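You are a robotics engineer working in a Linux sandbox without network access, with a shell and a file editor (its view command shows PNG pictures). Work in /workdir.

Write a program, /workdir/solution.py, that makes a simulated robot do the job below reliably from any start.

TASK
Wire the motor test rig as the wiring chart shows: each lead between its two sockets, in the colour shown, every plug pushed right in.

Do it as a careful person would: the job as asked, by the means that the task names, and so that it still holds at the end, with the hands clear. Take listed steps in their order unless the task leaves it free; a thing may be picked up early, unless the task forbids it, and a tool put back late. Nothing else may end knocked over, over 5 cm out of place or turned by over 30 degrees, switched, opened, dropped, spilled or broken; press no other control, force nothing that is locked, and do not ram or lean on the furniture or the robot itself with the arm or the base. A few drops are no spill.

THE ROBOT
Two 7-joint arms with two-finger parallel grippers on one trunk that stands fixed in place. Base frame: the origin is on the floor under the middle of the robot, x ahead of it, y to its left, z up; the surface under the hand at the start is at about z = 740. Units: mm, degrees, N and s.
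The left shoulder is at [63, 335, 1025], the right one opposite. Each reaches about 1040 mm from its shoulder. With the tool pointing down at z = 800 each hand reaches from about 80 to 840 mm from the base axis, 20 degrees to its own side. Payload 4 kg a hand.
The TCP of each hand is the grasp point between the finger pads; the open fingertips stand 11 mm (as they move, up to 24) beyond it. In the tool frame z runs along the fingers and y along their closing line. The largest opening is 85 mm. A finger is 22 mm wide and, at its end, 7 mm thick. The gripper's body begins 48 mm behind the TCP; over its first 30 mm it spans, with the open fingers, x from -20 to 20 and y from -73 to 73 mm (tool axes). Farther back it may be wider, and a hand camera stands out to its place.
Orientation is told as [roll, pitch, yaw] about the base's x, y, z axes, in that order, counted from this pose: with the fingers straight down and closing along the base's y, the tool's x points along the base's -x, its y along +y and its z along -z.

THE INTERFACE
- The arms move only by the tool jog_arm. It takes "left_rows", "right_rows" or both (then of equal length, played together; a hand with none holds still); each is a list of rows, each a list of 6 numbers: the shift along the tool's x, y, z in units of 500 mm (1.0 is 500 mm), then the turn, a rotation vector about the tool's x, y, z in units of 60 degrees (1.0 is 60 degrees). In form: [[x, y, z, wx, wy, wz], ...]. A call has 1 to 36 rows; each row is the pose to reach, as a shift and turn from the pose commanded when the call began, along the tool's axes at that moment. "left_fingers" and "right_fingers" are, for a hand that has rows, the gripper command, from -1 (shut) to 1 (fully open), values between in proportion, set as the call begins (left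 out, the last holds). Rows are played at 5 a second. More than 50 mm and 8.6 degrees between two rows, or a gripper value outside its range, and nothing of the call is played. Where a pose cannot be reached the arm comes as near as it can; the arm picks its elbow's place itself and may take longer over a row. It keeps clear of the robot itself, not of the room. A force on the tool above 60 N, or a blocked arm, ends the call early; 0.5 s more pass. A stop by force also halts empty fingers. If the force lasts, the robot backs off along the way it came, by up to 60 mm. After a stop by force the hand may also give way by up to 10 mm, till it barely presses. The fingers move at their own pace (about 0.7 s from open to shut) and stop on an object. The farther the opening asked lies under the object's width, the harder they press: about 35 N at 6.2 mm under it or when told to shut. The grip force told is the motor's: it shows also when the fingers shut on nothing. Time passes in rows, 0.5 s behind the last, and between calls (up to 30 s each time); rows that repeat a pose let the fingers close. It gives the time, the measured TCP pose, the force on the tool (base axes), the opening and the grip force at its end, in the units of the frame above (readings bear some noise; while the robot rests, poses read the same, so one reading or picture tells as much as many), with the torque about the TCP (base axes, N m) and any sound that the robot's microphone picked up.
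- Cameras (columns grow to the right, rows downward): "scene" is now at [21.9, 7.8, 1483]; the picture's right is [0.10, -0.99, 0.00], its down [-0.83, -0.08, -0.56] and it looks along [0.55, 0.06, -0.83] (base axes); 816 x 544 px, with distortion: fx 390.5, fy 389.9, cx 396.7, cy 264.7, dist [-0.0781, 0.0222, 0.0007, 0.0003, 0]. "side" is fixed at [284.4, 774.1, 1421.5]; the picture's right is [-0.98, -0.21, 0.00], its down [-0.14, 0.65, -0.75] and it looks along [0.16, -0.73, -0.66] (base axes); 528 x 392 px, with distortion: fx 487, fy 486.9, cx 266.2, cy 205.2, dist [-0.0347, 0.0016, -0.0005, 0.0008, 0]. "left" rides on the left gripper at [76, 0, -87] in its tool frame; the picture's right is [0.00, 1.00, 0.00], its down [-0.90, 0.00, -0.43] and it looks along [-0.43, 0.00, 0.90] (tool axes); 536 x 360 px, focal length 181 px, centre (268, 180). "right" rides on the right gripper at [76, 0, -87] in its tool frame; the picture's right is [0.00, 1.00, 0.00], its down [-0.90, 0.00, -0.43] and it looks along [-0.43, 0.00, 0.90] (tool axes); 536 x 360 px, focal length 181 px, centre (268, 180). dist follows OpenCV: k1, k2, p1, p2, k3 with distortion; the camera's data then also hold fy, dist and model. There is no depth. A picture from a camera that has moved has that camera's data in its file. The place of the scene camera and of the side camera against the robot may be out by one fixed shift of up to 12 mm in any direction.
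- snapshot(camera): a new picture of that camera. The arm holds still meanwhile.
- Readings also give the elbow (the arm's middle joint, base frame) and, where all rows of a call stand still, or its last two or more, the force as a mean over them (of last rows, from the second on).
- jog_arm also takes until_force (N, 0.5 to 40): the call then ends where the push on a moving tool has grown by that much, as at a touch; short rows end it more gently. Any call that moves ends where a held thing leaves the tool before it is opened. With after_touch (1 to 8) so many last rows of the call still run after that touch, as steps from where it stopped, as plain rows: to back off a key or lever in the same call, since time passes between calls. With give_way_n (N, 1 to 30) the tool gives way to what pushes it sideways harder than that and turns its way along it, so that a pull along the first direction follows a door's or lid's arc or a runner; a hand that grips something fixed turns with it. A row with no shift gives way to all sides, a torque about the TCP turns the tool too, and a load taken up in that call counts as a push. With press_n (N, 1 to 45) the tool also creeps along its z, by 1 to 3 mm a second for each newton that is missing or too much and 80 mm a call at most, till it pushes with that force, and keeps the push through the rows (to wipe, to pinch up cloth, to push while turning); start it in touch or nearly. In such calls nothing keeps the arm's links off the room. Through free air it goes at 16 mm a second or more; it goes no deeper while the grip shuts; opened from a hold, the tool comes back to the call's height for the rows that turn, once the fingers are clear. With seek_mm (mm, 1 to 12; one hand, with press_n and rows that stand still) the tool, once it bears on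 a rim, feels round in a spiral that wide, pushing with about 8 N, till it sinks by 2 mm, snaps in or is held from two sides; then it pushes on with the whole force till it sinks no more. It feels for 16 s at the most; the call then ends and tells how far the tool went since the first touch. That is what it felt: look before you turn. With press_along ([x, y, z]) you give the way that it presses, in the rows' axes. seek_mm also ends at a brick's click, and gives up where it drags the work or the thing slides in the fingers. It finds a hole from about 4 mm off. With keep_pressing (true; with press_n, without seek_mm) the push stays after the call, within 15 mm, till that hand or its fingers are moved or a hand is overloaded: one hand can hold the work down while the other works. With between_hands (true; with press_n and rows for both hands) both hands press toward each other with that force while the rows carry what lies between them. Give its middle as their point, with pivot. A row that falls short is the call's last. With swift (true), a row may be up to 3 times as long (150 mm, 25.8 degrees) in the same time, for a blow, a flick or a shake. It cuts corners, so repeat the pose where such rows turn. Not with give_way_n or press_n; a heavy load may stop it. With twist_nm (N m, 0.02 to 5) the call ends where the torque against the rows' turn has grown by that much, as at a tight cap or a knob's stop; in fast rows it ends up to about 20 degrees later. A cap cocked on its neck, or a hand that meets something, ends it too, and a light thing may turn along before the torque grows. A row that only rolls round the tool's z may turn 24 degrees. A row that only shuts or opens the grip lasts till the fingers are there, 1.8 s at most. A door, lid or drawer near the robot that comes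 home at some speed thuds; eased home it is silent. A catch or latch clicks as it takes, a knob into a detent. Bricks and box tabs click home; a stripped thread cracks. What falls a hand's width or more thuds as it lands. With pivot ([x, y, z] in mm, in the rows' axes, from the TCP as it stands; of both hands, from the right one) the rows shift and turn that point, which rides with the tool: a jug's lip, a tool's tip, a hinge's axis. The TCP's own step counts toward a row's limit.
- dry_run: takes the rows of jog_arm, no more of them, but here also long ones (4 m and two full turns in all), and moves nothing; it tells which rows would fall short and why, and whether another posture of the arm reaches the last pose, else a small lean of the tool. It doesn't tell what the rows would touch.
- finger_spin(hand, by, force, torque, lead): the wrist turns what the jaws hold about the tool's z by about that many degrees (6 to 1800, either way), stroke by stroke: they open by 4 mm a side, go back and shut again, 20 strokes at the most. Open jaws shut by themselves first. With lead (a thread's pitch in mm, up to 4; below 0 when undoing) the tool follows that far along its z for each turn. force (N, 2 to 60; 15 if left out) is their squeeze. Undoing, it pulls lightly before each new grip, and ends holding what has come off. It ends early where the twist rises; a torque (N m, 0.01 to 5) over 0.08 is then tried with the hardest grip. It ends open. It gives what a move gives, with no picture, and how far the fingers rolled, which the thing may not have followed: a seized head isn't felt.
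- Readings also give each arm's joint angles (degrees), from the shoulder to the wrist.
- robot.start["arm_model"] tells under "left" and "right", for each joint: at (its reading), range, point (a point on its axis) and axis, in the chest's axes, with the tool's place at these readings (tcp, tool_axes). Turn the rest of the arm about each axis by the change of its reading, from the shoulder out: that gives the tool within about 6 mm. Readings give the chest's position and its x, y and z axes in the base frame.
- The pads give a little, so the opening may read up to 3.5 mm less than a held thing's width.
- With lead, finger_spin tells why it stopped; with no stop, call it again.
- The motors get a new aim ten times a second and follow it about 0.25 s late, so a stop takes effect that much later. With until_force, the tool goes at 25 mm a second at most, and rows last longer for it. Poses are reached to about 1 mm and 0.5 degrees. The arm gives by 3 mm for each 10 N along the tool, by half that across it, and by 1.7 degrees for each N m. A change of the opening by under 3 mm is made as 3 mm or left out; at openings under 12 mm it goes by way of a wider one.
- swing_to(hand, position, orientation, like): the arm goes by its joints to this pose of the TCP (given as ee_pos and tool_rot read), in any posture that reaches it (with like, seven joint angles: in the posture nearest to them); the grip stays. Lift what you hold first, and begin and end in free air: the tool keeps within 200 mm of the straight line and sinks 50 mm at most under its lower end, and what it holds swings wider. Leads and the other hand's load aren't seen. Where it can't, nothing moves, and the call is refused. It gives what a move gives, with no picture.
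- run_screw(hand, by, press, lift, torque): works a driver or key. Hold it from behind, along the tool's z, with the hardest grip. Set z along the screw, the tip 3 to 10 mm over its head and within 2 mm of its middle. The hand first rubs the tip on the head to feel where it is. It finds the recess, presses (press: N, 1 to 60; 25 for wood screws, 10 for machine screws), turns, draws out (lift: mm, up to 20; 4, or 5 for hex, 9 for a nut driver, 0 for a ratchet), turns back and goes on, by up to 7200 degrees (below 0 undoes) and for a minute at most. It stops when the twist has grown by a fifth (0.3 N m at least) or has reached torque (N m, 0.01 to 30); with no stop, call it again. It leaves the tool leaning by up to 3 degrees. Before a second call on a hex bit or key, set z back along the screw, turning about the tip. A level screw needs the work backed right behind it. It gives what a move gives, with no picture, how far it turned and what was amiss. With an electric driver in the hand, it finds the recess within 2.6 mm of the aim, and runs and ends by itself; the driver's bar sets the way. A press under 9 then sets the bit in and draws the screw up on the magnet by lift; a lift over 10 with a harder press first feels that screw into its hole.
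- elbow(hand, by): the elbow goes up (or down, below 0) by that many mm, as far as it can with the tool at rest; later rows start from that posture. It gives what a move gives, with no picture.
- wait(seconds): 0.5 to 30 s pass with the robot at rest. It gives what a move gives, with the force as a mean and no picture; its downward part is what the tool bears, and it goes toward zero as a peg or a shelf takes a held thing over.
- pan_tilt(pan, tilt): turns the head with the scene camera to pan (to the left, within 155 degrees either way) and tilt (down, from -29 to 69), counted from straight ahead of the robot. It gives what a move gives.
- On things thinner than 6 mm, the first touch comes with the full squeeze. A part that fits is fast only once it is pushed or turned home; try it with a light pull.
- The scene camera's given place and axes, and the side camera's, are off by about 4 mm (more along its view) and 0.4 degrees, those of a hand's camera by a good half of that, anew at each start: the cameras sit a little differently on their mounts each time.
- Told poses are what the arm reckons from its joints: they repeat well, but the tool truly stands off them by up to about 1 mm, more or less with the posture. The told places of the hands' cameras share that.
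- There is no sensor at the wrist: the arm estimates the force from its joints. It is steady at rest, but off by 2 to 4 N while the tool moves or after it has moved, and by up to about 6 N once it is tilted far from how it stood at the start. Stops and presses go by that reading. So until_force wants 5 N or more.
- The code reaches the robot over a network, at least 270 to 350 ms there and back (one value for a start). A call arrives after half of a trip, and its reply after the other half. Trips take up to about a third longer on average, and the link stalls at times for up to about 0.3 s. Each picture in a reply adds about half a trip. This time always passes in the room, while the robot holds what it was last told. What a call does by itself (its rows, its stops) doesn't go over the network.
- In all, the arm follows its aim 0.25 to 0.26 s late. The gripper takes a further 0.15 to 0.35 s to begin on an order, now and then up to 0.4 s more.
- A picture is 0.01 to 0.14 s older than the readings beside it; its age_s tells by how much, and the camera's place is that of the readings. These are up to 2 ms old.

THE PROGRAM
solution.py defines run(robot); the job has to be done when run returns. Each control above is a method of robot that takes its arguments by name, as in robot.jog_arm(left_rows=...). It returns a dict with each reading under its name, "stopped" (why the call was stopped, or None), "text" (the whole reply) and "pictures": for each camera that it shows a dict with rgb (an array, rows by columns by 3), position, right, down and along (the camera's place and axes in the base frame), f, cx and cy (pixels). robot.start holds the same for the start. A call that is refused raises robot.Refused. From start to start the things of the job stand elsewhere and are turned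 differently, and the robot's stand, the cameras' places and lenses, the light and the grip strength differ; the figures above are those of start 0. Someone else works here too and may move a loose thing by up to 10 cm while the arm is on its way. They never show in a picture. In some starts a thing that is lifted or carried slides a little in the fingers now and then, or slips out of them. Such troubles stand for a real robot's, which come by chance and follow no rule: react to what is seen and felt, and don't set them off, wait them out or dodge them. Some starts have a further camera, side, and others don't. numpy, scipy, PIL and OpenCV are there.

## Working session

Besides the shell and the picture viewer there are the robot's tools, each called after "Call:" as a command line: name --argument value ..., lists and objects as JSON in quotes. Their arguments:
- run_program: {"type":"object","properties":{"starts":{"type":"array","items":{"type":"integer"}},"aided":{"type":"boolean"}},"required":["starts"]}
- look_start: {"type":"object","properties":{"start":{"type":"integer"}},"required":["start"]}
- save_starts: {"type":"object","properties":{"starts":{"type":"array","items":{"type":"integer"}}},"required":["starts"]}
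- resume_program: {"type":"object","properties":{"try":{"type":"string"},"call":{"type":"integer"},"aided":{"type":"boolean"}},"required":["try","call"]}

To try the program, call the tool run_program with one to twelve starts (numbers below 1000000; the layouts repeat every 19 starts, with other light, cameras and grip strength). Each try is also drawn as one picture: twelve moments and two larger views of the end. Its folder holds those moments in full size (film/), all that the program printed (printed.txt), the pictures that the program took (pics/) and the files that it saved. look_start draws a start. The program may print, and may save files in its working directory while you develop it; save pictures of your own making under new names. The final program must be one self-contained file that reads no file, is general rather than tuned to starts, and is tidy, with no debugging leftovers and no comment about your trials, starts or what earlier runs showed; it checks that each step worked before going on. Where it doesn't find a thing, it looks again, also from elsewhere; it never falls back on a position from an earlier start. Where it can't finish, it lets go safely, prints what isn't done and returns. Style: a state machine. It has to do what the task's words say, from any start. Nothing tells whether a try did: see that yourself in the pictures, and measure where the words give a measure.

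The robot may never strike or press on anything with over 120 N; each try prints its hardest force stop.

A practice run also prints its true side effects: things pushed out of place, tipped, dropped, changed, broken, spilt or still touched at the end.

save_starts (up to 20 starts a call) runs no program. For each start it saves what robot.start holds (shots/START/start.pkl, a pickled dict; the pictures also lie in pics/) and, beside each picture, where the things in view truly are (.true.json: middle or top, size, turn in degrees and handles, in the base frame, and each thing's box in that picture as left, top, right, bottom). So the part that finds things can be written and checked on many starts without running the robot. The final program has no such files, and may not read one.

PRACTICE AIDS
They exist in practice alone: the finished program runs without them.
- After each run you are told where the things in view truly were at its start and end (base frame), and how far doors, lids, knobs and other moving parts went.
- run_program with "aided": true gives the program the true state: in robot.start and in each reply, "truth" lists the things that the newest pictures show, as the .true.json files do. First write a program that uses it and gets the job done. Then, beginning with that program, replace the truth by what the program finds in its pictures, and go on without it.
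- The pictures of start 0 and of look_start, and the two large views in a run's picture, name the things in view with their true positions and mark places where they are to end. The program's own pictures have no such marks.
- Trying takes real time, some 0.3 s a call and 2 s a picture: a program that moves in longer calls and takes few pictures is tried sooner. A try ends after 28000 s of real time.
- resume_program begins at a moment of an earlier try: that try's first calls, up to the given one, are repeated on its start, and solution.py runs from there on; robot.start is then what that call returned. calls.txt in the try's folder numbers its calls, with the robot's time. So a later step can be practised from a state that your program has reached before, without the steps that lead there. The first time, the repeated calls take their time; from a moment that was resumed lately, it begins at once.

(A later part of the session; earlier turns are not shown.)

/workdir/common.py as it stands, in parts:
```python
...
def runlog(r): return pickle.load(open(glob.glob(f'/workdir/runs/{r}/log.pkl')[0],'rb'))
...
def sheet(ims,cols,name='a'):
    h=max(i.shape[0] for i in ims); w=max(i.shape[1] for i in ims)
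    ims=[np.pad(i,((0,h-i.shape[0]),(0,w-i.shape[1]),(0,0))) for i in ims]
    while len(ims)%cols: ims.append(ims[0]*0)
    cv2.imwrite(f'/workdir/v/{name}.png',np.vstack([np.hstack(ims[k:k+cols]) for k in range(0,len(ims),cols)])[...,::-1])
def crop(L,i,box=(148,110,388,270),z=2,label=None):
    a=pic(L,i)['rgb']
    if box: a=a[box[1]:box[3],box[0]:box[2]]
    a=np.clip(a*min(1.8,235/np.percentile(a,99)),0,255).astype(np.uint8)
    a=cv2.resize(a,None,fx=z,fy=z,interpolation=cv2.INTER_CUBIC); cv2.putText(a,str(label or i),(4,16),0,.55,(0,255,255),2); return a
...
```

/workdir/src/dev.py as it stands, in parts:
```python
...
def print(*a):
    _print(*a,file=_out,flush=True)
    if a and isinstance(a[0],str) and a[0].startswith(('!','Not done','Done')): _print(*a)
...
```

```bash
cd /workdir && cat src/d2_held.py src/d2_lying.py src/e_hand.py src/dev.py src/short.py common.py; ls runs
```

```text
class Hold:
    """How a plug sits between the pads, in the tool's frame: the foot of its body, and its lean about y."""

    def __init__(self, foot, lean):
        self.foot, self.lean = np.array(foot, float), float(lean)
        self.across, _, along = turn((0, 1, 0), lean).T
        self.axis = -along
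        self.tip = self.foot - PIN_LENGTH * self.axis

    def slid(self, across, sideways, along, lean):
        """The hold after a turn about the middle of the pads and a shift."""
        turned = Hold(self.foot, self.lean + lean)
        shift = across * turned.across + [0, sideways, 0] - along * turned.axis
        return Hold(self.foot + GRIP_HEIGHT * (self.axis - turned.axis) + shift, turned.lean)

    def rim(self, view, pose, length, angles):
        """Pixels of the body's rim, this far above its foot; angle 0 is the camera's side."""
        angles = np.radians(angles)[:, None]
        ring = PLUG_RADIUS * (np.cos(angles) * self.across + np.sin(angles) * [0, 1, 0])
        return view.project(pose[0] + (self.foot + length * self.axis + ring) @ pose[1].T)


def see_body_ends(view, colour, pose, hold):
    """How far the held plug's foot and top show from where the hold puts them: (column, two rows), or None."""
    def at(image, pixels):
        return ndimage.map_coordinates(image, [pixels[..., 1], pixels[..., 0]], order=1, mode="nearest")

    tones = np.sqrt(cv2.GaussianBlur(view.rgb, (0, 0), 0.5) / view.white)
    match = view.likeness(colour)
    columns, rows = np.arange(-4, 4.1, 0.25), np.arange(-26, 26.1, 0.25)
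    shifts = np.stack(np.meshgrid(columns, rows, indexing="ij"), -1)[:, :, None]

    def edge(length, angles, full):
        pixels = hold.rim(view, pose, length, angles)
        tangent = unit(hold.rim(view, pose, length, angles + 1) - pixels)
        normal = tangent[:, ::-1] * [1, -1]
        step = [at(tones[..., k], pixels + shifts + normal) - at(tones[..., k], pixels + shifts - normal)
                for k in range(3)]
        strength = np.linalg.norm(step, axis=0)
        return (strength / (strength + full)).mean(-1)

    near = np.linspace(-70, 70, 11)
    inside = hold.rim(view, pose, 0, near[3:-3]) + shifts
    foot = edge(0, near, 0.3) * (0.3 + at(match, inside + [0, 3]).mean(-1) - 0.7 * at(match, inside - [0, 3]).mean(-1))
    top = edge(BODY_LENGTH, near + 180, 0.1) + edge(BODY_LENGTH, near, 0.1)
    top *= 0.2 + 0.5 * at(match, hold.rim(view, pose, BODY_LENGTH - 5, near[3:-3]) + shifts).mean(-1)
    top -= 0.3 * at(match, hold.rim(view, pose, BODY_LENGTH, near[3:-3] + 180) + shifts + [0, 3]).mean(-1)
    total = foot[:, :, None] + top[:, None, :] - 0.008 * np.abs(rows[:, None] - rows) - 0.004 * np.abs(rows[:, None])
    i, j, k = np.unravel_index(np.argmax(total), total.shape)
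    return np.array([columns[i], rows[j], rows[k]]) if foot[i, j] > 0.2 else None


def measure_hold(view, colour, pose, hold, depth=None):
    """The hold as the picture shows it, or None. `depth`, if felt, is how far the tip lies below the TCP."""
    def marks(hold):
        foot = hold.rim(view, pose, 0, np.array([-35.0, 35.0])).mean(0)
        return np.r_[foot, hold.rim(view, pose, BODY_LENGTH, np.array([0.0, 180.0]))[:, 1].mean()]

    def misfit(change, slack):
        new = hold.slid(*change)
        felt = 0.0 if depth is None else (pose[1][2] @ new.tip + depth) / 0.7
        return np.r_[(marks(new) - seen) / blur, felt, change / slack]

    shifts = see_body_ends(view, colour, pose, hold)
    if shifts is None:
        return None
    seen = marks(hold) + shifts
    blur = np.array([0.6, 0.6, 4.0 if abs(shifts[2]) < 10 else 100.0])
    still, slid = (least_squares(misfit, np.zeros(4), args=(np.array(slack),))
                   for slack in ((1.5, 3.0, 0.5, 1.0), (1.0, 3.0, 3.0, 15.0)))
    return hold.slid(*(still.x if still.cost < slid.cost + 4 else slid.x))


class Loose:
    """A plug that lies somewhere: the middle of its body, and the bearing and slope of its pin."""

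    def __init__(self, x, y, z, yaw, slope=0.0):
        self.middle, self.yaw, self.slope = np.array([x, y, z], float), float(yaw), float(slope)
        self.axis = -np.cos(np.radians(slope)) * heading(yaw) - np.sin(np.radians(slope)) * UP
        self.foot = self.middle - self.axis * BODY_LENGTH / 2

    def reversed(self):
        return Loose(*self.middle, self.yaw + 180, -self.slope)


def spot_loose(views, colour, area, levels):
    """The middles of plug-sized patches of the colour on these levels, the strongest first."""
    step, spots = 2.0, []
    thick = cv2.getStructuringElement(cv2.MORPH_ELLIPSE, (5, 5))
    for level in levels:
        grid = level_grid(*area, level + PLUG_RADIUS, step)
        seen = np.array([view.shows(grid) for view in views])
        maps = np.array([cv2.morphologyEx(view.sample(view.patches(colour), grid), cv2.MORPH_OPEN, thick)
                         for view in views])
        score = ndimage.gaussian_filter((maps * seen).sum(0) / np.maximum(seen.sum(0), 2), 2.5)
        peaks = (score == ndimage.maximum_filter(score, 11)) & (score > 0.2)
        spots += zip(score[peaks], grid[peaks])
    return [place for _, place in sorted(spots, key=lambda spot: -spot[0])]


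def fit_loose(views, colour, guess):
    """The lying plug that fits the views best near the guess, and its score."""
    views = [view for view in views if view.shows(guess)]
    if len(views) < 2:
        return None, 0.0

    def scores(poses):
        slope = np.radians(poses[:, 4:])
        axes = -np.cos(slope) * heading(poses[:, 3]) - np.sin(slope) * UP
        feet = poses[:, :3] - axes * BODY_LENGTH / 2
        fits = [body_score(view, view.patches(colour), feet, axes) for view in views]
        return np.mean(fits, 0) - 0.004 * np.abs(poses[:, 2] - guess[2]) - 0.001 * np.abs(poses[:, 4])

    poses = np.array([(*place, yaw, 0) for place in guess + level_grid((-6, 7), (-6, 7), 0, 3).reshape(-1, 3)
                      for yaw in range(0, 180, 12)])
    best = poses[np.argmax(scores(poses))]
    steps = np.array(np.meshgrid(*[(-1, 0, 1)] * 5)).reshape(5, -1).T * (1, 1, 1.3, 4, 5)
    for size in (2, 2, 2, 1, 1, 1, 0.5, 0.5):
        poses = best + size * steps
        fits = scores(poses)
        weight = np.clip(fits - fits.max() + 0.01, 0, None)
        best = weight @ poses / weight.sum()
    ways = [Loose(*best), Loose(*best).reversed()]
    evidence = [pin_evidence(views, colour, way) for way in ways]
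    return ways[np.argmax(evidence)], float(fits.max() + 0.12 * max(evidence))


def pin_evidence(views, colour, plug):
    """How well the views show a brass pin, and the cord's stub, at what is taken for the plug's foot."""
    pin = plug.foot - plug.axis * np.arange(4.0, 13.1, 1.5)[:, None]
    across = heading(plug.yaw + 90)
    roll = np.radians(np.arange(-30.0, 211.0, 15.0))[:, None, None]
    spokes = np.cos(roll) * across + np.sin(roll) * np.cross(across, plug.axis)
    stub = plug.foot + CORD_HEIGHT * plug.axis + spokes * np.arange(8.0, 17.0, 2.0)[:, None]
    ridges, stubs = [], []
    for view in views:
        tones = np.sqrt(view.rgb / view.white)
        aside = unit(np.cross(plug.foot - view.position, plug.axis))
        lines = [view.sample(tones, pin + offset * aside) for offset in np.arange(-5, 5.1, 1.0)]
        brass = [line[:, :2].mean(1) - line[:, 2] for line in lines]
        ridges.append(max(np.median(brass[k] - np.maximum(brass[k - 4], brass[k + 4])) for k in (4, 5, 6)))
        stubs.append(view.sample(view.likeness(colour), stub).min(1))
    return min(np.mean(ridges) / 0.06, 1.5) + np.mean(stubs, 0).max()


# ---------------------------------------------------------------------------------------- the arms

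def finger_reach(opening):
    """How far the fingertips stand beyond the TCP."""
    return 23.0 - 12.0 * (opening / 85.0) ** 2.4


def hand_shape(opening):
    """Points on the fingers, their links, the camera and the gripper's body, in the tool's frame."""
    half, tip = opening / 2, finger_reach(opening)
    edge = [(half, tip), (half + 7, tip), (half + 13, tip - 10), (half + 14, tip - 39), (half + 22, tip - 42),
            (half + 31, tip - 45), (half * 0.8 + 39, -34), (half * 0.6 + 47, -47), (half * 0.3 + 58, -60), (68, -73)]
    points = [(x, y, z) for y, z in edge for x in (-11.5, 0, 11.5)]
    points += [(x, y, z) for x, z in ((20, -52), (66, -95), (80, -89), (92, -85), (103, -105), (-45, -85), (-56, -85))
               for y in (6, 19)]
    return np.array([(x, side * y, z) for x, y, z in points for side in (1, -1)])


class Hand:
    """One arm with its gripper and camera."""

    def __init__(self, robot, name):
        self.robot, self.name = robot, name
        self.side = 1 if name == "left" else -1
        self.shoulder = np.array([63.0, 335.0 * self.side, 1025.0])
        self.mount, self.white = np.zeros(6), None
        self.misses = []            # how far from the aim plugs went home, in the tool's axes
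        self.popped = False         # whether a plug was heard to leave its socket
        self.reply = robot.start

    @property
    def position(self):
        return np.array(self.reply[self.name + "_ee_pos"], float)

    @property
    def axes(self):
        roll, pitch, yaw = self.reply[self.name + "_tool_rot"]
        return tool_axes(yaw, pitch, roll)

    @property
    def pose(self):
        return self.position, self.axes

    @property
    def opening(self):
        return self.reply[self.name + "_opening"]

    @property
    def bias(self):
        return np.median([np.zeros(3)] + self.misses, axis=0)

    def wound(self, place, yaw):
        """How far the last joint is wound up with this yaw: it is at its ends near 0 and 360."""
        return (self.side * (yaw - bearing(place - self.shoulder))) % 360

    def stretch(self, place, axes):
        """How far the wrist would be beyond easy reach."""
        return np.linalg.norm(place - WRIST_LENGTH * axes[:, 2] - self.shoulder) - ARM_REACH

    def within_reach(self, place, axes):
        """The place, drawn toward the shoulder as far as needed."""
        place = np.array(place, float)
        while self.stretch(place, axes) > 0:
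            place[:2] -= 5 * unit((place - WRIST_LENGTH * axes[:, 2] - self.shoulder)[:2])
        return place

    def row_to(self, place, axes):
        origin, frame = self.pose
        angle = Rotation.from_matrix(frame.T @ axes).as_rotvec(degrees=True)
        return [float(v) for v in np.r_[frame.T @ (place - origin) / 500, angle / 60]]

    def jog(self, poses, opening=None, **options):
        """Play the poses as the rows of one call. True unless it was stopped or fell short."""
        if opening is not None:
            options[self.name + "_fingers"] = float(np.clip(opening / 42.5 - 1, -1, 1))
        options[self.name + "_rows"] = [self.row_to(*pose) for pose in poses]
        self.reply = self.robot.jog_arm(**options)
        self.popped |= self.heard("pop")
        return not self.reply["stopped"] and "out of reach" not in self.reply["text"]

    def move(self, *goals, step=35.0, **options):
        """Go in straight lines through the goals, each a place or (place, axes), and come to rest."""
        p0, r0 = self.pose
        poses = []
        for goal in goals:
            p1, r1 = goal if isinstance(goal, tuple) else (goal, r0)
            swing = Rotation.from_matrix(r0.T @ r1).as_rotvec(degrees=True)
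            count = int(np.ceil(max(np.linalg.norm(p1 - p0) / step, np.linalg.norm(swing) / 7.0, 1e-6)))
            poses += [(p0 + (p1 - p0) * k / count, r0 @ turn(swing, k / count)) for k in range(1, count + 1)]
            p0, r0 = poses[-1]
        parts = [poses[k:k + 20] for k in range(0, len(poses), 20)]
        return all(self.jog(part + part[-1:] * 2, **options) for part in parts)

    def travel(self, place, axes, height, **options):
        """Go to the pose at no less than this height, round the way that the last joint allows."""
        start, now = self.pose
        angles = [Rotation.from_matrix(r @ TOOL_DOWN).as_euler("xyz", degrees=True) for r in (now, axes)]
        winding = 180 - self.reply[self.name + "_joint angles"][6]
        winding += wrap(self.wound(start, angles[0][2]) - winding)
        angles[0][2] = bearing(start - self.shoulder) + self.side * winding
        angles[1][2] = bearing(place - self.shoulder) + self.side * self.wound(place, angles[1][2])
        ends = [np.r_[p[:2], max(p[2], height)] for p in (start, place)]
        legs = int(abs(angles[1][2] - angles[0][2]) // 60) + 1
        goals = []
        for share in np.linspace(0, 1, legs + 1):
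            roll, pitch, yaw = angles[0] + share * (angles[1] - angles[0])
            goals.append((ends[0] + share * (ends[1] - ends[0]), tool_axes(yaw, pitch, roll)))
        return self.move(*goals, (np.array(place, float), axes), **options)

    def rise(self, by, **options):
        return self.move(self.position + by * UP, **options)

    def park(self):
        """Go out of the scene camera's view, into a posture that leaves every joint room."""
        place, yaw = [350.0, 480.0 * self.side, 1030.0], 80.0 * self.side
        self.travel(np.array(place), tool_axes(yaw), 1000)
        try:
            self.reply = self.robot.swing_to(hand=self.name, position=place, orientation=[0.0, 0.0, yaw],
                                             like=[-27.0, 5.0, 0.0, 105.0, 0.0, 70.0, 127.0])
        except self.robot.Refused:
            pass

    def grip(self, opening):
        self.jog([self.pose], opening)

    def press(self, force, rows=2, **options):
        """Push straight down."""
        self.jog([self.pose] * rows, press_n=force, press_along=[float(v) for v in -self.axes[2]], **options)

    def heard(self, sound):
        return any(line.startswith("heard") and sound in line for line in self.reply["text"].splitlines())

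    def look(self):
        return View(self.robot.snapshot(camera=self.name)["pictures"][self.name], self.mount, self.white)




_out=open('log.txt','w')
_print=print
def print(*a):
    _print(*a,file=_out,flush=True)
    if a and isinstance(a[0],str) and a[0].startswith(('!','Not done','Done')): _print(*a)
class _Rec:
    def __init__(s,robot):
        s._r=robot; s.start=robot.start; s.Refused=robot.Refused; s.log=[('start',{},robot.start)]
    def __getattr__(s,n):
        f=getattr(s._r,n)
        def g(**k):
            r=f(**k); s.log.append((n,k,r))
            if n=='jog_arm':
                h='left' if 'left_rows' in k else 'right'
                x=[l for l in r['text'].split('\n') if not l.startswith(('left_','right_','chest','head','t:','left joints','right joints'))]
                print('  #%d'%(len(s.log)-1),r['t'],h[0],r[h+'_ee_pos'],r[h+'_tool_rot'],'F',r[h+'_wrist_force'],'o',r[h+'_opening'],'j7',round(r[h+'_joint angles'][6]),{a[-7:]:round(b,2) for a,b in k.items() if 'rows' not in a and 'along' not in a} or '',' | '.join(l.replace('the left tool ','').replace('the right tool ','').replace(' hand)',')').replace('since the first touch','').replace('stopped in ','')[:60] for l in x))
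                if 'pop' in r['text']: print('! POP',len(s.log)-1)
            else: print('  #%d'%(len(s.log)-1),n,*k.values())
            return r
        return g
_run=run
def run(robot):
    import pickle
    np.set_printoptions(suppress=True,precision=2,linewidth=200)
    r=_Rec(robot)
    try: _run(r)
    finally: pickle.dump(r.log,open('log.pkl','wb'))
# dev only: begin with the side that has a lying plug, and stop when its lead is in
_Wiring=Wiring
class Wiring(_Wiring):
    def study_chart(self):
        n=super().study_chart()
        if self.board.origin[0]>600: self.unsurveyed.reverse()
        self.unsurveyed=self.unsurveyed[:1]
        return n
import pickle, json, numpy as np, cv2
def load(i): return pickle.load(open(f'/workdir/shots/{i}/start.pkl','rb'))
def truth(i):
    out={}
    for c in ('scene','left','right','side'):
        try: t=json.load(open(f'/workdir/shots/{i}/pics/000_{c}.true.json'))['things']
        except Exception: continue
        for x in t: out[(x['name'],tuple(x['centre']))]=x
    return list(out.values())
def project(p,P):
    P=np.asarray(P,float); d=P-np.asarray(p['position'])
    z=d@np.asarray(p['along']); x=d@np.asarray(p['right'])/z; y=d@np.asarray(p['down'])/z
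    if 'dist' in p:
        k1,k2,p1,p2,k3=p['dist']; r=x*x+y*y; g=1+k1*r+k2*r*r+k3*r**3
        x,y=x*g+2*p1*x*y+p2*(r+2*x*x), y*g+p1*(r+2*y*y)+2*p2*x*y
    return np.stack([p['f']*x+p['cx'],p.get('fy',p['f'])*y+p['cy']],-1)
def warp(p,o,u,v,w,h):
    a,b=np.meshgrid(np.arange(w),np.arange(h))
    P=np.asarray(o)+a[...,None]*np.asarray(u)+b[...,None]*np.asarray(v)
    m=project(p,P).astype(np.float32)
    return cv2.remap(np.ascontiguousarray(p['rgb']),m[...,0],m[...,1],cv2.INTER_CUBIC)
import glob
def runlog(r): return pickle.load(open(glob.glob(f'/workdir/runs/{r}/log.pkl')[0],'rb'))
def pic(L,i): return list(L[i][2]['pictures'].values())[0]
def sheet(ims,cols,name='a'):
    h=max(i.shape[0] for i in ims); w=max(i.shape[1] for i in ims)
    ims=[np.pad(i,((0,h-i.shape[0]),(0,w-i.shape[1]),(0,0))) for i in ims]
    while len(ims)%cols: ims.append(ims[0]*0)
    cv2.imwrite(f'/workdir/v/{name}.png',np.vstack([np.hstack(ims[k:k+cols]) for k in range(0,len(ims),cols)])[...,::-1])
def crop(L,i,box=(148,110,388,270),z=2,label=None):
    a=pic(L,i)['rgb']
    if box: a=a[box[1]:box[3],box[0]:box[2]]
    a=np.clip(a*min(1.8,235/np.percentile(a,99)),0,255).astype(np.uint8)
    a=cv2.resize(a,None,fx=z,fy=z,interpolation=cv2.INTER_CUBIC); cv2.putText(a,str(label or i),(4,16),0,.55,(0,255,255),2); return a
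def snaps(L): return [i for i,l in enumerate(L) if l[0]=='snapshot']
003_start0
004_start0
005_start0
005_start18
005_start2
005_start5
006_start10
006_start11
006_start12
006_start13
006_start14
006_start2
006_start3
006_start4
006_start6
006_start7
006_start8
006_start9
007_start14
008_start14
009_start14
010_start10
010_start11
010_start12
010_start13
010_start2
010_start3
010_start4
010_start5
010_start6
010_start7
010_start8
010_start9
011_start1
011_start14
011_start15
011_start16
011_start17
011_start18
011_start19
011_start20
011_start29
011_start34
011_start4
011_start8
012_start9
013_start9
014_start1
014_start15
014_start20
014_start34
```

```bash
cd /workdir && cut -c1-230 runs/014_start15/log.txt | grep -n -A60 -m1 '===== search' | head -120
```

```text
24:===== search BATTERY +
25-! search BATTERY +
26-  #14 35.6 l [465.6, 180.4, 845.1] [0.1, -0.1, 90.0] F [0.0, 0.1, 2.1] o 27.0 j7 65 {'fingers': -0.36} 
27-  #15 snapshot left
28-  #16 38.4 l [576.0, 180.7, 844.2] [-0.3, 0.0, 90.0] F [0.2, -0.2, 1.1] o 27.0 j7 70 {'fingers': -0.36} 
29-  #17 snapshot left
30-  #18 41.4 l [685.9, 180.4, 844.4] [0.1, 0.0, 90.0] F [0.7, -1.5, 1.0] o 27.0 j7 74 {'fingers': -0.36} 
31-  #19 snapshot left
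32-stands BATTERY + []
33-fits [(array([666.78, 100.86, 747.72]), 1.15), (array([665.89, 103.07, 780.63]), 0.41)]
34-  #20 44.2 l [611.9, 176.9, 845.1] [0.0, 0.0, 90.0] F [1.0, -0.4, 1.4] o 27.0 j7 71 {'fingers': -0.36} 
35-  #21 snapshot left
36-  #22 46.8 l [665.8, 131.9, 844.2] [0.1, 0.0, 90.0] F [0.7, -0.3, 0.3] o 27.0 j7 69 {'fingers': -0.36} 
37-  #23 snapshot left
38-  #24 49.2 l [712.2, 176.3, 844.6] [0.1, 0.0, 90.0] F [1.3, -0.1, 1.4] o 27.0 j7 75 {'fingers': -0.36} 
39-  #25 snapshot left
40-examine [666.78 100.86 747.72] 1.14 (array([660.37, 104.72, 748.48]), 149, 4)
41-===== pick_loose BATTERY +
42-! grip across 63 yaw 149 pitch 0 opening 18 overlap 7.0 [672.76  97.26 763.34]
43-  #26 53.6 l [673.4, 97.6, 844.7] [0.0, 0.4, 148.7] F [1.6, 0.9, 0.5] o 17.9 j7 13 {'fingers': -0.58} 
44-  #27 57.5 l [671.9, 97.7, 777.4] [-0.3, -0.3, 149.2] F [0.8, -0.4, 1.3] o 17.9 j7 13 {'l_force': 10} 
45-  #28 58.9 l [672.6, 97.7, 776.1] [-0.3, -0.3, 149.2] F [1.0, -0.9, 0.6] o 17.9 j7 13 {'l_force': 6} row 3 (left): the force on the tool changed by as much as wa
46-down [-0.16  0.44 12.76] True
47-! bad loose grip 17.9
48-  #29 59.9 l [672.5, 97.7, 776.0] [0.2, -0.1, 149.2] F [1.1, -1.6, 0.5] o 17.9 j7 13 {'fingers': -0.58} 
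49-  #30 61.8 l [671.8, 97.6, 844.3] [0.2, -0.1, 149.2] F [0.7, -0.5, 1.6] o 17.9 j7 13  
50-===== search BATTERY +
51-! search BATTERY +
52-  #31 65.6 l [612.6, 176.7, 844.9] [0.0, -0.2, 90.0] F [0.1, -0.8, 1.4] o 27.0 j7 69 {'fingers': -0.36} 
53-  #32 snapshot left
54-  #33 68.2 l [666.1, 132.1, 844.5] [0.0, -0.2, 90.0] F [1.8, -0.6, 0.4] o 27.0 j7 68 {'fingers': -0.36} 
55-  #34 snapshot left
56-  #35 70.7 l [711.7, 176.5, 844.2] [-0.1, 0.3, 89.9] F [0.8, -0.1, 1.5] o 27.0 j7 74 {'fingers': -0.36} 
57-  #36 snapshot left
58-examine [666.78 100.86 747.93] 1.15 (array([660.02, 104.24, 751.99]), 152, 18)
59-===== pick_loose BATTERY +
60-! grip across 84 yaw 152 pitch 0 opening 18 overlap 7.0 [672.18  97.71 763.34]
61-  #37 75.3 l [672.4, 98.3, 845.4] [0.0, 0.1, 151.8] F [0.7, -0.6, 1.7] o 17.9 j7 9 {'fingers': -0.58} 
62-  #38 79.2 l [672.0, 97.3, 777.1] [0.0, 0.1, 151.8] F [0.9, -1.1, 1.8] o 17.9 j7 9 {'l_force': 10} 
63-  #39 81.2 l [673.0, 96.3, 768.5] [0.5, -0.1, 151.6] F [1.5, -2.9, 1.9] o 17.5 j7 9 {'l_force': 6} row 6 (left): the force on the tool changed by as much as wa
64-down [ 0.82 -1.41  5.16] True
65-! bad loose grip 17.5
66-  #40 82.2 l [673.0, 96.3, 768.6] [0.5, -0.1, 151.6] F [1.6, -3.0, 1.5] o 17.5 j7 9 {'fingers': -0.58} 
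67-  #41 84.2 l [672.1, 97.0, 844.4] [0.2, -0.2, 151.7] F [1.0, -0.3, 0.9] o 17.9 j7 9  
68-===== search BATTERY +
69-! search BATTERY +
70-  #42 88.2 l [611.6, 176.4, 845.3] [-0.1, -0.2, 90.1] F [1.6, 0.1, 1.3] o 27.0 j7 67 {'fingers': -0.36} 
71-  #43 snapshot left
72-  #44 90.8 l [665.6, 132.0, 844.1] [-0.1, -0.2, 90.1] F [-0.2, -0.5, 1.1] o 27.0 j7 66 {'fingers': -0.36} 
73-  #45 snapshot left
74-  #46 93.2 l [711.8, 177.0, 844.7] [-0.1, 0.3, 89.9] F [1.2, -2.0, 0.5] o 27.0 j7 72 {'fingers': -0.36} 
75-  #47 snapshot left
76-examine [666.31 100.86 749.7 ] 1.14 (array([660.01, 103.9 , 752.43]), 151, 18)
77-===== pick_loose BATTERY +
78-! grip across 104 yaw 151 pitch 0 opening 18 overlap 7.0 [672.06  97.28 763.34]
79-  #48 97.7 l [671.8, 96.9, 844.8] [0.0, -0.3, 151.4] F [0.4, -1.0, 0.3] o 17.9 j7 8 {'fingers': -0.58} 
80-  #49 101.6 l [672.5, 97.8, 776.8] [-0.2, 0.1, 150.9] F [1.1, 0.2, 1.5] o 17.9 j7 8 {'l_force': 10} 
81-  #50 103.4 l [671.8, 95.8, 768.9] [0.1, -0.2, 151.3] F [0.8, -2.9, 1.9] o 17.5 j7 8 {'l_force': 6} row 5 (left): the force on the tool changed by as much as wa
82-down [-0.26 -1.48  5.56] True
83-! bad loose grip 17.5
84-  #51 104.4 l [671.8, 95.8, 768.8] [0.1, -0.2, 151.3] F [0.6, -3.1, 1.8] o 17.5 j7 8 {'fingers': -0.58} 
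```

```bash
cd /workdir && cut -c1-230 runs/014_start20/log.txt | sed -n '/===== pick_loose/,$p' | head -130
```

```text
===== pick_loose V+
! grip endwise 47 yaw -95 pitch 0 opening 58 overlap 0.0 [ 756.27 -242.75  757.67]
  #26 58.8 r [756.6, -242.4, 843.4] [0.4, -0.1, -95.4] F [-2.0, 0.9, -1.0] o 58.0 j7 77 {'fingers': 0.36} 
  #27 62.9 r [755.9, -242.8, 771.3] [0.0, 0.0, -95.5] F [-1.2, 0.6, -0.5] o 58.0 j7 77 {'l_force': 10} 
  #28 65.4 r [756.6, -242.9, 759.6] [0.0, 0.0, -95.5] F [-1.4, 1.1, 2.1] o 58.0 j7 77 {'l_force': 6} row 8 (right): the force on the tool changed by as much as w
down [ 0.33 -0.15  1.93] True
  #29 66.7 r [756.4, -243.0, 763.8] [-0.1, 0.0, -95.5] F [-0.1, 1.0, -0.4] o 58.0 j7 77  
  #30 68.8 r [756.4, -243.0, 764.0] [-0.1, 0.0, -95.5] F [-0.3, 1.2, -0.2] o 46.8 j7 77 {'fingers': -1.0} 
  #31 71.9 r [756.4, -242.8, 868.1] [-0.1, 0.0, -95.5] F [-2.0, 1.9, -1.3] o 46.8 j7 77  
===== lay_down V+
  #32 74.3 r [781.0, -332.5, 868.7] [0.4, 0.3, -108.6] F [-1.3, 1.0, 0.4] o 46.8 j7 72  right hand out of reach, approached as far as the arm can: r
  #33 79.6 r [791.2, -362.1, 797.1] [0.3, 0.2, -108.6] F [-1.6, 2.0, -0.3] o 46.8 j7 74 {'l_force': 6} 
  #34 83.0 r [794.8, -376.6, 765.0] [0.5, 0.3, -108.5] F [-0.3, 1.3, 2.2] o 46.8 j7 75 {'l_force': 6} row 12 (right): the force on the tool changed by as much as 
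! laid [ 788.1  -376.3   744.96] True [-1.41  0.43  2.54]
  #35 84.3 r [794.7, -376.7, 763.7] [0.4, 0.3, -108.5] F [-0.7, 0.8, -0.3] o 60.5 j7 75 {'fingers': 0.43} 
  #36 87.1 r [792.5, -375.4, 814.2] [1.0, 0.3, -108.5] F [-1.2, 0.8, 0.5] o 60.5 j7 75  right hand out of reach, approached as far as the arm can: r
===== choose V+
===== find MOTOR 2 -
  #37 92.7 r [534.2, -286.1, 837.9] [0.2, 0.0, -60.1] F [0.5, 0.1, -0.1] o 27.5 j7 163 {'fingers': -0.36} 
  #38 snapshot right
plug [ 527.73 -271.7   756.46] [ 1.4   0.94 -0.  ] 0.87 cord 270.0
===== pick MOTOR 2 -
  #39 95.6 r [528.0, -272.0, 821.2] [0.1, 0.3, -30.1] F [-0.9, 1.1, -0.7] o 27.5 j7 175  
  #40 97.5 r [527.4, -271.7, 793.3] [-0.3, -0.2, -29.7] F [0.1, 1.0, 0.3] o 27.5 j7 175  
  #41 99.1 r [527.7, -271.4, 793.6] [-0.2, -0.2, -29.7] F [0.7, 1.9, 0.6] o 12.8 j7 175 {'fingers': -1.0} 
hold [-0.05 -0.   37.14] 0.0
===== carry MOTOR 2 -
  #42 102.6 r [585.4, -194.5, 868.8] [0.0, 0.1, -66.4] F [-1.5, 0.6, -0.6] o 12.8 j7 121  
===== aim MOTOR 2 -
  #43 snapshot right
aim 12 True [ 0.13  0.25 -0.   -0.01] (array([-0.41,  0.98, -0.01]), -0.1)
  #44 106.0 r [584.4, -194.0, 836.2] [0.0, 0.1, -66.9] F [-0.5, -0.2, 0.3] o 12.8 j7 122 {'l_force': 12} 
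  #45 snapshot right
aim 10 True [0.17 0.05 0.   0.06] (array([-0. , -0.2, -0. ]), 0.0)
===== insert MOTOR 2 -
  #46 108.2 r [585.8, -192.9, 830.5] [0.0, 0.1, -66.9] F [-0.7, 0.7, -0.5] o 12.8 j7 122 {'l_force': 12} 
  #47 110.5 r [585.6, -194.1, 823.1] [-0.1, 0.1, -66.4] F [-0.1, 0.3, 0.2] o 12.8 j7 122 {'l_force': 6} row 7 (right): the force on the tool changed by as much as w
touch 2.5
  #48 113.6 r [585.5, -194.2, 814.6] [-0.4, -0.1, -66.5] F [0.1, 0.8, 0.7] o 12.8 j7 122 {'press_n': 10, 'seek_mm': 4} went : [0.0, -0.1, -8.0] | row 2 (right): it sank and bears again, or is held from two 
sought 11.0
  #49 116.1 r [585.4, -194.3, 809.3] [-0.4, -0.6, -66.5] F [-2.2, 0.9, 18.9] o 12.8 j7 122 {'press_n': 20, 'e_way_n': 1} heard: snap
RESULT MOTOR 2 - True 16.3 miss [-0.81 -0.04  0.01] bias [0. 0. 0.]
  #50 118.2 r [585.4, -194.4, 809.4] [-0.4, -0.6, -66.5] F [-1.2, 0.8, 0.4] o 26.8 j7 122 {'fingers': -0.36} 
  #51 119.9 r [582.6, -194.7, 847.2] [-1.1, -0.6, -66.5] F [-1.5, 2.1, -0.9] o 26.8 j7 119  
===== choose MOTOR 2 -
===== find B+
  #52 122.3 r [573.3, -285.7, 837.9] [-0.1, -0.2, -60.3] F [-1.3, 0.2, 0.7] o 26.8 j7 136 {'fingers': -0.36} 
  #53 snapshot right
plug [ 568.36 -270.89  756.46] [1.73 1.52 0.  ] 0.75 cord 265.0
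===== pick B+
  #54 125.0 r [568.7, -270.3, 820.9] [0.3, 0.1, -35.0] F [-0.8, 0.9, 0.5] o 26.8 j7 158  
  #55 126.9 r [568.7, -271.7, 793.3] [-0.2, -0.1, -35.0] F [-0.1, 1.5, -0.8] o 26.8 j7 158  
  #56 128.6 r [568.9, -271.6, 793.6] [-0.1, -0.2, -35.0] F [-0.1, 1.5, -0.6] o 12.8 j7 158 {'fingers': -1.0} 
hold [ 0.98  0.   37.13] 0.0
===== carry B+
  #57 132.3 r [638.1, -150.5, 868.6] [-0.3, 0.1, -59.5] F [-1.5, 0.6, -0.3] o 12.8 j7 119  
===== aim B+
  #58 snapshot right
aim 11 True [-0.14 -0.23  0.   -0.04] (array([-1.24,  0.59, -0.08]), -0.1)
  #59 135.8 r [637.2, -149.7, 835.7] [0.3, 0.1, -60.0] F [-1.2, 0.8, -1.0] o 12.8 j7 121 {'l_force': 12} 
  #60 snapshot right
aim 9 True [0.17 0.28 0.01 0.01] (array([0.22, 0.39, 0.02]), -0.0)
===== insert B+
  #61 137.9 r [637.4, -150.1, 830.7] [-0.2, 0.1, -59.7] F [-1.3, 0.2, -1.2] o 12.8 j7 121 {'l_force': 12} 
  #62 140.6 r [637.5, -151.1, 820.0] [0.3, 0.2, -59.7] F [-1.4, -0.7, 3.3] o 12.8 j7 121 {'l_force': 6} 
touch 5.5
  #63 143.4 r [637.7, -151.5, 814.5] [0.5, 0.3, -59.7] F [-0.3, 0.3, -0.4] o 12.8 j7 122 {'press_n': 10, 'seek_mm': 4} went : [0.0, -0.1, -5.4] | row 2 (right): it sank and bears again, or is held from two 
sought 11.0
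  #64 145.9 r [638.2, -151.2, 809.0] [0.0, 0.8, -59.9] F [-1.6, 1.2, 19.0] o 12.8 j7 121 {'press_n': 20, 'e_way_n': 1} heard: snap
RESULT B+ True 16.5 miss [-1.32  0.39 -0.02] bias [-0.4  -0.02  0.  ]
  #65 148.0 r [638.1, -151.1, 809.1] [0.0, 0.7, -59.8] F [-0.3, 2.2, 0.0] o 26.8 j7 121 {'fingers': -0.36} 
  #66 149.7 r [635.4, -152.7, 844.9] [-0.6, 1.2, -60.1] F [-1.2, 1.3, 0.0] o 26.8 j7 120  
===== choose B+
===== find MOTOR 2 +
  #67 152.2 r [614.2, -284.8, 838.5] [0.0, 0.0, -60.3] F [-0.3, 0.4, 0.7] o 26.8 j7 134 {'fingers': -0.36} 
  #68 snapshot right
plug [ 607.68 -271.63  756.46] [0.75 0.56 0.  ] 0.83 cord 270.0
===== pick MOTOR 2 +
  #69 155.0 r [607.8, -271.5, 821.0] [0.0, 0.1, -34.9] F [-1.3, 0.8, -0.5] o 26.8 j7 155  
  #70 156.9 r [607.2, -272.1, 792.4] [0.0, 0.1, -35.0] F [0.7, 2.2, 0.7] o 26.8 j7 156  
  #71 158.4 r [607.5, -271.8, 792.7] [0.0, 0.0, -35.0] F [1.1, 2.1, 0.3] o 12.8 j7 156 {'fingers': -1.0} 
hold [-0.05  0.   36.24] 0.0
===== carry MOTOR 2 +
  #72 162.1 r [585.6, -150.0, 868.3] [-0.1, -0.2, -59.6] F [-0.4, 1.3, -0.6] o 12.8 j7 119  
===== aim MOTOR 2 +
  #73 snapshot right
aim 9 True [ 0.02  0.14  0.   -0.02] (array([-0.39,  1.37, -0.01]), -0.1)
  #74 165.4 r [585.3, -150.7, 835.0] [0.2, 0.2, -60.1] F [0.1, 2.3, 0.3] o 12.8 j7 121 {'l_force': 12} 
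  #75 snapshot right
aim 9 True [ 0.06 -0.16  0.    0.01] (array([ 0.01, -0.39,  0.01]), -0.1)
===== insert MOTOR 2 +
  #76 167.6 r [585.4, -150.2, 829.8] [-0.1, 0.0, -59.8] F [-1.7, 1.9, -0.4] o 12.8 j7 121 {'l_force': 12} 
  #77 170.3 r [585.4, -150.4, 818.8] [-0.1, 0.1, -59.8] F [-2.4, 0.1, 5.0] o 12.8 j7 121 {'l_force': 6} 
touch 5.9
  #78 172.9 r [585.5, -150.9, 813.7] [0.2, 0.4, -59.8] F [-0.4, 1.7, 0.5] o 12.8 j7 122 {'press_n': 10, 'seek_mm': 4} went : [-0.1, -0.4, -5.2] | row 2 (right): it sank and bears again, or is held from two 
sought 11.0
  #79 175.5 r [585.8, -151.0, 808.3] [0.1, 0.6, -59.3] F [-3.0, 1.4, 20.2] o 12.8 j7 122 {'press_n': 20, 'e_way_n': 1} heard: snap
RESULT MOTOR 2 + True 16.4 miss [-0.68  0.15 -0.01] bias [-0.81  0.    0.  ]
  #80 177.6 r [586.0, -151.1, 808.0] [0.1, 0.6, -59.3] F [-0.8, 0.9, 1.0] o 26.8 j7 122 {'fingers': -0.36} 
  #81 179.4 r [582.9, -151.7, 845.5] [-0.3, 1.0, -59.3] F [-0.8, 0.0, -0.8] o 26.8 j7 120  
===== choose MOTOR 2 +
===== find B-
  #82 182.1 r [654.2, -284.8, 837.9] [-0.4, -0.2, -60.1] F [-1.3, 1.9, -1.2] o 26.8 j7 132 {'fingers': -0.36} 
  #83 snapshot right
plug [ 648.67 -270.94  756.46] [ 1.45  1.03 -0.  ] 0.85 cord 265.0
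===== pick B-
  #84 184.8 r [649.0, -271.3, 821.2] [-0.1, 0.1, -40.1] F [-0.9, 1.5, 0.0] o 26.8 j7 148  
  #85 186.6 r [648.5, -270.4, 793.5] [-0.1, 0.0, -40.1] F [-0.3, 0.2, -0.3] o 26.8 j7 149  
  #86 188.2 r [648.7, -270.9, 792.9] [-0.1, 0.0, -40.1] F [0.3, 0.0, 0.2] o 12.8 j7 149 {'fingers': -1.0} 
hold [-0.    0.   36.44] 0.0
===== carry B-
  #87 191.4 r [638.0, -194.7, 869.4] [0.3, -0.1, -59.4] F [-1.0, 0.9, 0.3] o 12.8 j7 123  
===== aim B-
  #88 snapshot right
aim 9 True [ 0.01 -0.18  0.   -0.03] (array([0.01, 1.17, 0.01]), -0.0)
  #89 194.7 r [637.5, -194.5, 834.7] [0.0, 0.2, -60.0] F [-2.1, 1.2, -0.1] o 12.8 j7 123 {'l_force': 12} 
  #90 snapshot right
aim 8 True [-0.3  -0.17  0.    0.03] (array([-0.41, -0.39, -0.01]), -0.1)
===== insert B-
  #91 196.9 r [637.4, -195.6, 829.6] [0.0, 0.2, -60.0] F [-1.2, 0.0, -0.6] o 12.8 j7 124 {'l_force': 12} 
  #92 199.7 r [638.0, -194.9, 819.7] [-0.2, 0.2, -60.0] F [-1.7, 0.1, 3.9] o 12.8 j7 124 {'l_force': 6} 
touch 5.2
  #93 217.0 r [638.8, -194.9, 812.6] [-0.3, 0.6, -59.8] F [-11.1, 3.9, 8.7] o 12.8 j7 122 {'press_n': 10, 'seek_mm': 4} went : [0.5, -0.2, -6.2]
sought 12.3
  #94 219.5 r [637.0, -195.2, 808.3] [1.8, -0.9, -60.1] F [-4.1, 2.1, 19.9] o 12.8 j7 123 {'press_n': 20, 'e_way_n': 1} heard: snap
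RESULT B- True 16.6 miss [-0.05 -0.67 -0.02] bias [-1.15  0.08 -0.  ]
  #95 221.4 r [636.8, -195.2, 808.3] [1.7, -1.0, -60.0] F [-1.2, 1.1, 0.6] o 26.8 j7 122 {'fingers': -0.36} 
  #96 223.1 r [634.8, -197.3, 844.8] [1.3, -1.3, -60.5] F [-0.5, 1.2, -0.7] o 26.8 j7 121  
===== choose B-
===== find PWM
```

```bash
cd /workdir && cut -c1-230 runs/014_start20/log.txt | sed -n '/===== search V+/,$p' | awk '/===== find PWM/{f=1} f' | awk '/===== search/{g=1} g' | head -90; ls runs/014_start20 runs/014_start20/film
```

```text
===== search V+
! search V+
  #127 299.7 r [733.7, -452.5, 843.3] [0.0, 0.1, -89.8] F [-0.6, 2.4, -0.6] o 26.8 j7 109 {'fingers': -0.36} 
  #128 snapshot right
  #129 302.4 r [758.2, -403.9, 843.5] [-0.1, 0.0, -90.2] F [-1.9, 2.4, -0.2] o 26.8 j7 102 {'fingers': -0.36} 
  #130 snapshot right
  #131 305.2 r [754.4, -440.5, 843.6] [-0.1, 0.0, -90.1] F [-0.9, 0.9, -0.9] o 26.8 j7 105 {'fingers': -0.36} 
  #132 snapshot right
examine [ 788.1  -376.3   744.96] 1.09 (array([ 801.4 , -369.59,  745.77]), -77, 4)
===== pick_loose V+
! grip slanted 4 yaw -67 pitch -30 opening 26 overlap 0.0 [ 794.82 -349.09  764.57]
  #133 309.0 r [794.4, -348.8, 843.6] [-0.1, -30.2, -67.2] F [-0.7, 2.0, -0.4] o 26.8 j7 106 {'fingers': -0.39} 
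  #134 312.9 r [794.9, -349.1, 778.1] [0.2, -29.8, -67.3] F [-0.3, 1.9, 1.7] o 26.8 j7 104 {'l_force': 10} 
  #135 315.4 r [795.4, -348.6, 766.2] [0.0, -30.3, -67.2] F [-2.2, 2.3, 5.2] o 26.8 j7 103 {'l_force': 6} 
down [0.58 0.49 1.63] False
  #136 317.0 r [795.3, -348.4, 766.6] [0.1, -30.4, -67.2] F [-3.4, 3.2, 5.1] o 12.8 j7 103 {'fingers': -1.0} 
  #137 319.9 r [795.0, -349.4, 864.4] [0.0, -30.3, -67.2] F [-1.5, 2.3, -0.9] o 12.8 j7 107  
===== stand V+
! stand [ 768.1  -271.3   756.46] -130.0 0 [-15.87  -0.    32.72] -56
  #138 325.0 r [756.4, -285.2, 832.9] [-0.6, 55.7, -130.5] F [0.0, 2.0, -0.1] o 12.8 j7 129  
  #139 snapshot right
  #140 328.0 r [755.9, -286.0, 806.9] [-0.1, 55.8, -130.3] F [-1.2, 2.1, 0.1] o 12.8 j7 133 {'l_force': 12} 
  #141 330.1 r [756.3, -286.1, 803.4] [0.0, 55.9, -130.3] F [0.1, 1.7, 0.1] o 12.8 j7 134 {'l_force': 6} row 6 (right): the force on the tool changed by as much as w
touch -0.5
  #142 338.5 r [755.1, -295.3, 788.7] [0.7, 56.8, -129.8] F [-0.5, 3.3, 1.2] o 12.8 j7 137 {'press_n': 10, 'seek_mm': 5} went : [-1.1, -8.9, -14.5] | row 2 (right): it sank and bears again, or is held from two 
sought 14.0
  #143 340.0 r [755.1, -295.3, 788.6] [0.7, 56.8, -129.8] F [-0.2, 3.4, 0.2] o 26.8 j7 137 {'fingers': -0.36} 
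  #144 342.7 r [738.6, -314.6, 854.4] [0.7, 56.8, -129.8] F [-0.8, 1.5, 1.3] o 26.8 j7 131  
===== choose V+
===== find V+
  #145 346.7 r [769.4, -285.3, 838.3] [-0.1, -3.0, -84.9] F [-0.8, 1.6, -0.9] o 26.8 j7 95 {'fingers': -0.36} 
  #146 snapshot right
plug [ 770.74 -273.77  756.46] [ 2.63 -2.47 -0.  ] 0.63 cord 275.0
===== pick V+
  #147 350.3 r [770.3, -273.3, 821.2] [-0.2, -5.9, -30.2] F [-1.1, 1.5, -0.9] o 26.8 j7 148  
  #148 352.2 r [769.0, -272.9, 793.7] [0.5, -6.2, -29.8] F [-1.1, 1.0, 2.2] o 26.8 j7 149  
  #149 354.0 r [769.3, -273.7, 793.8] [0.5, -6.3, -29.8] F [-0.4, 0.7, 3.9] o 2.5 j7 149 {'fingers': -1.0} 
! bad grip V+ 2.5
  #150 355.4 r [769.2, -272.9, 794.0] [0.4, -6.2, -29.9] F [-0.2, 1.0, 1.9] o 27.2 j7 149 {'fingers': -0.36} 
  #151 357.2 r [769.0, -272.6, 837.4] [0.4, -6.1, -29.8] F [-1.0, 2.1, 0.2] o 27.2 j7 149  
===== choose V+
===== find V+
  #152 360.1 r [776.7, -286.0, 837.8] [-0.2, -6.3, -65.0] F [-0.9, 1.3, 0.5] o 27.2 j7 114 {'fingers': -0.36} 
  #153 snapshot right
plug [ 768.74 -277.68  756.46] [-2.   -3.91  0.  ] 0.11 cord 200.0
===== search V+
! search V+
  #154 363.9 r [566.0, -323.3, 843.3] [0.0, 0.1, -90.1] F [-0.2, 2.0, 0.2] o 27.2 j7 106 {'fingers': -0.36} 
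  #155 snapshot right
  #156 367.0 r [676.0, -324.0, 843.7] [0.0, 0.1, -90.1] F [-1.4, 0.8, -0.3] o 27.2 j7 103 {'fingers': -0.36} 
  #157 snapshot right
  #158 369.9 r [761.8, -323.2, 843.5] [0.0, 0.1, -90.1] F [-0.9, 1.4, -1.4] o 27.2 j7 96 {'fingers': -0.36} 
  #159 snapshot right
stands V+ []
fits [(array([ 795.91, -251.47,  748.59]), 0.5), (array([ 770.71, -253.02,  780.12]), 0.36)]
  #160 373.9 r [565.6, -214.9, 843.4] [0.0, -0.3, -89.7] F [0.0, 2.5, -0.1] o 27.2 j7 95 {'fingers': -0.36} 
  #161 snapshot right
  #162 377.0 r [676.8, -213.8, 842.8] [0.2, 0.1, -90.1] F [-0.5, 1.7, -0.9] o 27.2 j7 92 {'fingers': -0.36} 
  #163 snapshot right
  #164 380.0 r [751.7, -219.2, 843.8] [-0.2, 0.1, -90.0] F [-0.9, 2.1, -1.1] o 27.2 j7 88 {'fingers': -0.36} 
  #165 snapshot right
stands V+ [0. 0. 0.]
fits [(array([ 774.9 , -250.55,  770.87]), 0.67), (array([ 791.93, -254.63,  750.68]), 0.55)]
  #166 383.3 r [720.0, -326.9, 843.7] [-0.1, 0.1, -90.0] F [-1.2, 1.1, 0.1] o 27.2 j7 100 {'fingers': -0.36} 
  #167 snapshot right
  #168 386.1 r [759.8, -282.4, 843.4] [0.1, -0.2, -90.0] F [-0.6, 1.4, -0.1] o 27.2 j7 93 {'fingers': -0.36} 
  #169 snapshot right
  #170 388.7 r [759.7, -327.6, 843.2] [0.1, 0.0, -90.0] F [0.2, 2.4, -0.4] o 27.2 j7 97 {'fingers': -0.36} 
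  #171 snapshot right
examine [ 774.9  -250.55  770.87] 0.63 (array([ 781.45, -254.18,  766.16]), -50, -36)
  #172 392.6 r [566.6, -433.1, 844.0] [-0.2, 0.2, -90.0] F [-0.3, 1.7, -0.3] o 27.2 j7 118 {'fingers': -0.36} 
  #173 snapshot right
  #174 395.7 r [675.9, -433.9, 843.3] [0.2, 0.0, -89.9] F [-0.6, 1.6, -1.8] o 27.2 j7 112 {'fingers': -0.36} 
  #175 snapshot right
  #176 398.6 r [757.5, -429.7, 843.7] [-0.2, -0.1, -90.0] F [-0.8, 1.5, 0.6] o 27.2 j7 104 {'fingers': -0.36} 
  #177 snapshot right
stands V+ [0. 0. 0.]
fits [(array([ 774.9 , -250.55,  770.87]), 0.67), (array([ 791.93, -254.63,  750.68]), 0.55)]
  #178 403.4 r [566.4, -103.1, 843.2] [-0.1, 0.0, -90.1] F [-0.2, 1.4, -0.7] o 27.2 j7 82 {'fingers': -0.36} 
  #179 snapshot right
  #180 406.6 r [675.5, -103.9, 843.8] [-0.1, 0.0, -90.0] F [0.4, 1.0, 0.7] o 27.2 j7 81 {'fingers': -0.36} 
  #181 snapshot right
  #182 409.3 r [730.2, -121.5, 843.7] [0.1, 0.0, -90.0] F [-0.6, 2.3, -0.2] o 27.2 j7 80 {'fingers': -0.36} 
  #183 snapshot right
stands V+ [0. 0. 0.]
fits [(array([ 908.94, -138.11,  770.13]), 0.76), (array([ 774.9 , -250.55,  770.87]), 0.67), (array([ 791.93, -254.63,  750.68]), 0.55)]
  #184 412.9 r [754.7, -229.2, 843.4] [0.1, 0.0, -90.0] F [-0.4, 2.0, 0.2] o 27.2 j7 88 {'fingers': -0.36} 
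  #185 snapshot right
  #186 415.5 r [747.2, -201.2, 843.9] [0.1, 0.0, -89.9] F [-0.4, 0.7, -1.2] o 27.2 j7 86 {'fingers': -0.36} 
  #187 snapshot right
runs/014_start20:
calls.txt
film
film.png
log.pkl
log.txt
pics
printed.txt
solution.py

runs/014_start20/film:
00_0s.png
01_25s.png
02_59s.png
03_87s.png
04_114s.png
05_143s.png
06_192s.png
07_258s.png
08_325s.png
09_404s.png
10_529s.png
11_595s.png
```

```bash
cd /workdir && python3 -c "
from common import *
L=runlog('014_start20')
sheet([crop(L,i,(118,60,418,300),2) for i in (139,146,153,159,169,171)],3)
for i in (132,139,146,153,169):
    print(i,[(t['name'],t['centre'],t.get('yaw'),t.get('tilt')) for t in L[i][2].get('truth',[]) if 'plug' in t['name'] and t['centre'][0]>720])
"
```

```text
132 [('black plug', [726.0, 80.0, 766.0], 90.0, 0), ('red plug', [766.0, 80.0, 766.0], 90.0, 0), ('red plug', [806.0, 80.0, 766.0], 90.0, 0)]
139 [('black plug', [726.0, 80.0, 766.0], 90.0, 0), ('red plug', [766.0, 80.0, 766.0], 90.0, 0), ('red plug', [806.0, 80.0, 766.0], 90.0, 0)]
146 [('black plug', [726.0, 80.0, 766.0], 90.0, 0), ('red plug', [766.0, 80.0, 766.0], 90.0, 0), ('red plug', [806.0, 80.0, 766.0], 90.0, 0)]
153 [('black plug', [726.0, 80.0, 766.0], 90.0, 0), ('red plug', [766.0, 80.0, 766.0], 90.0, 0), ('red plug', [806.0, 80.0, 766.0], 90.0, 0)]
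169 [('black plug', [726.0, 80.0, 766.0], 90.0, 0), ('red plug', [766.0, 80.0, 766.0], 90.0, 0), ('red plug', [806.0, 80.0, 766.0], 90.0, 0)]
```

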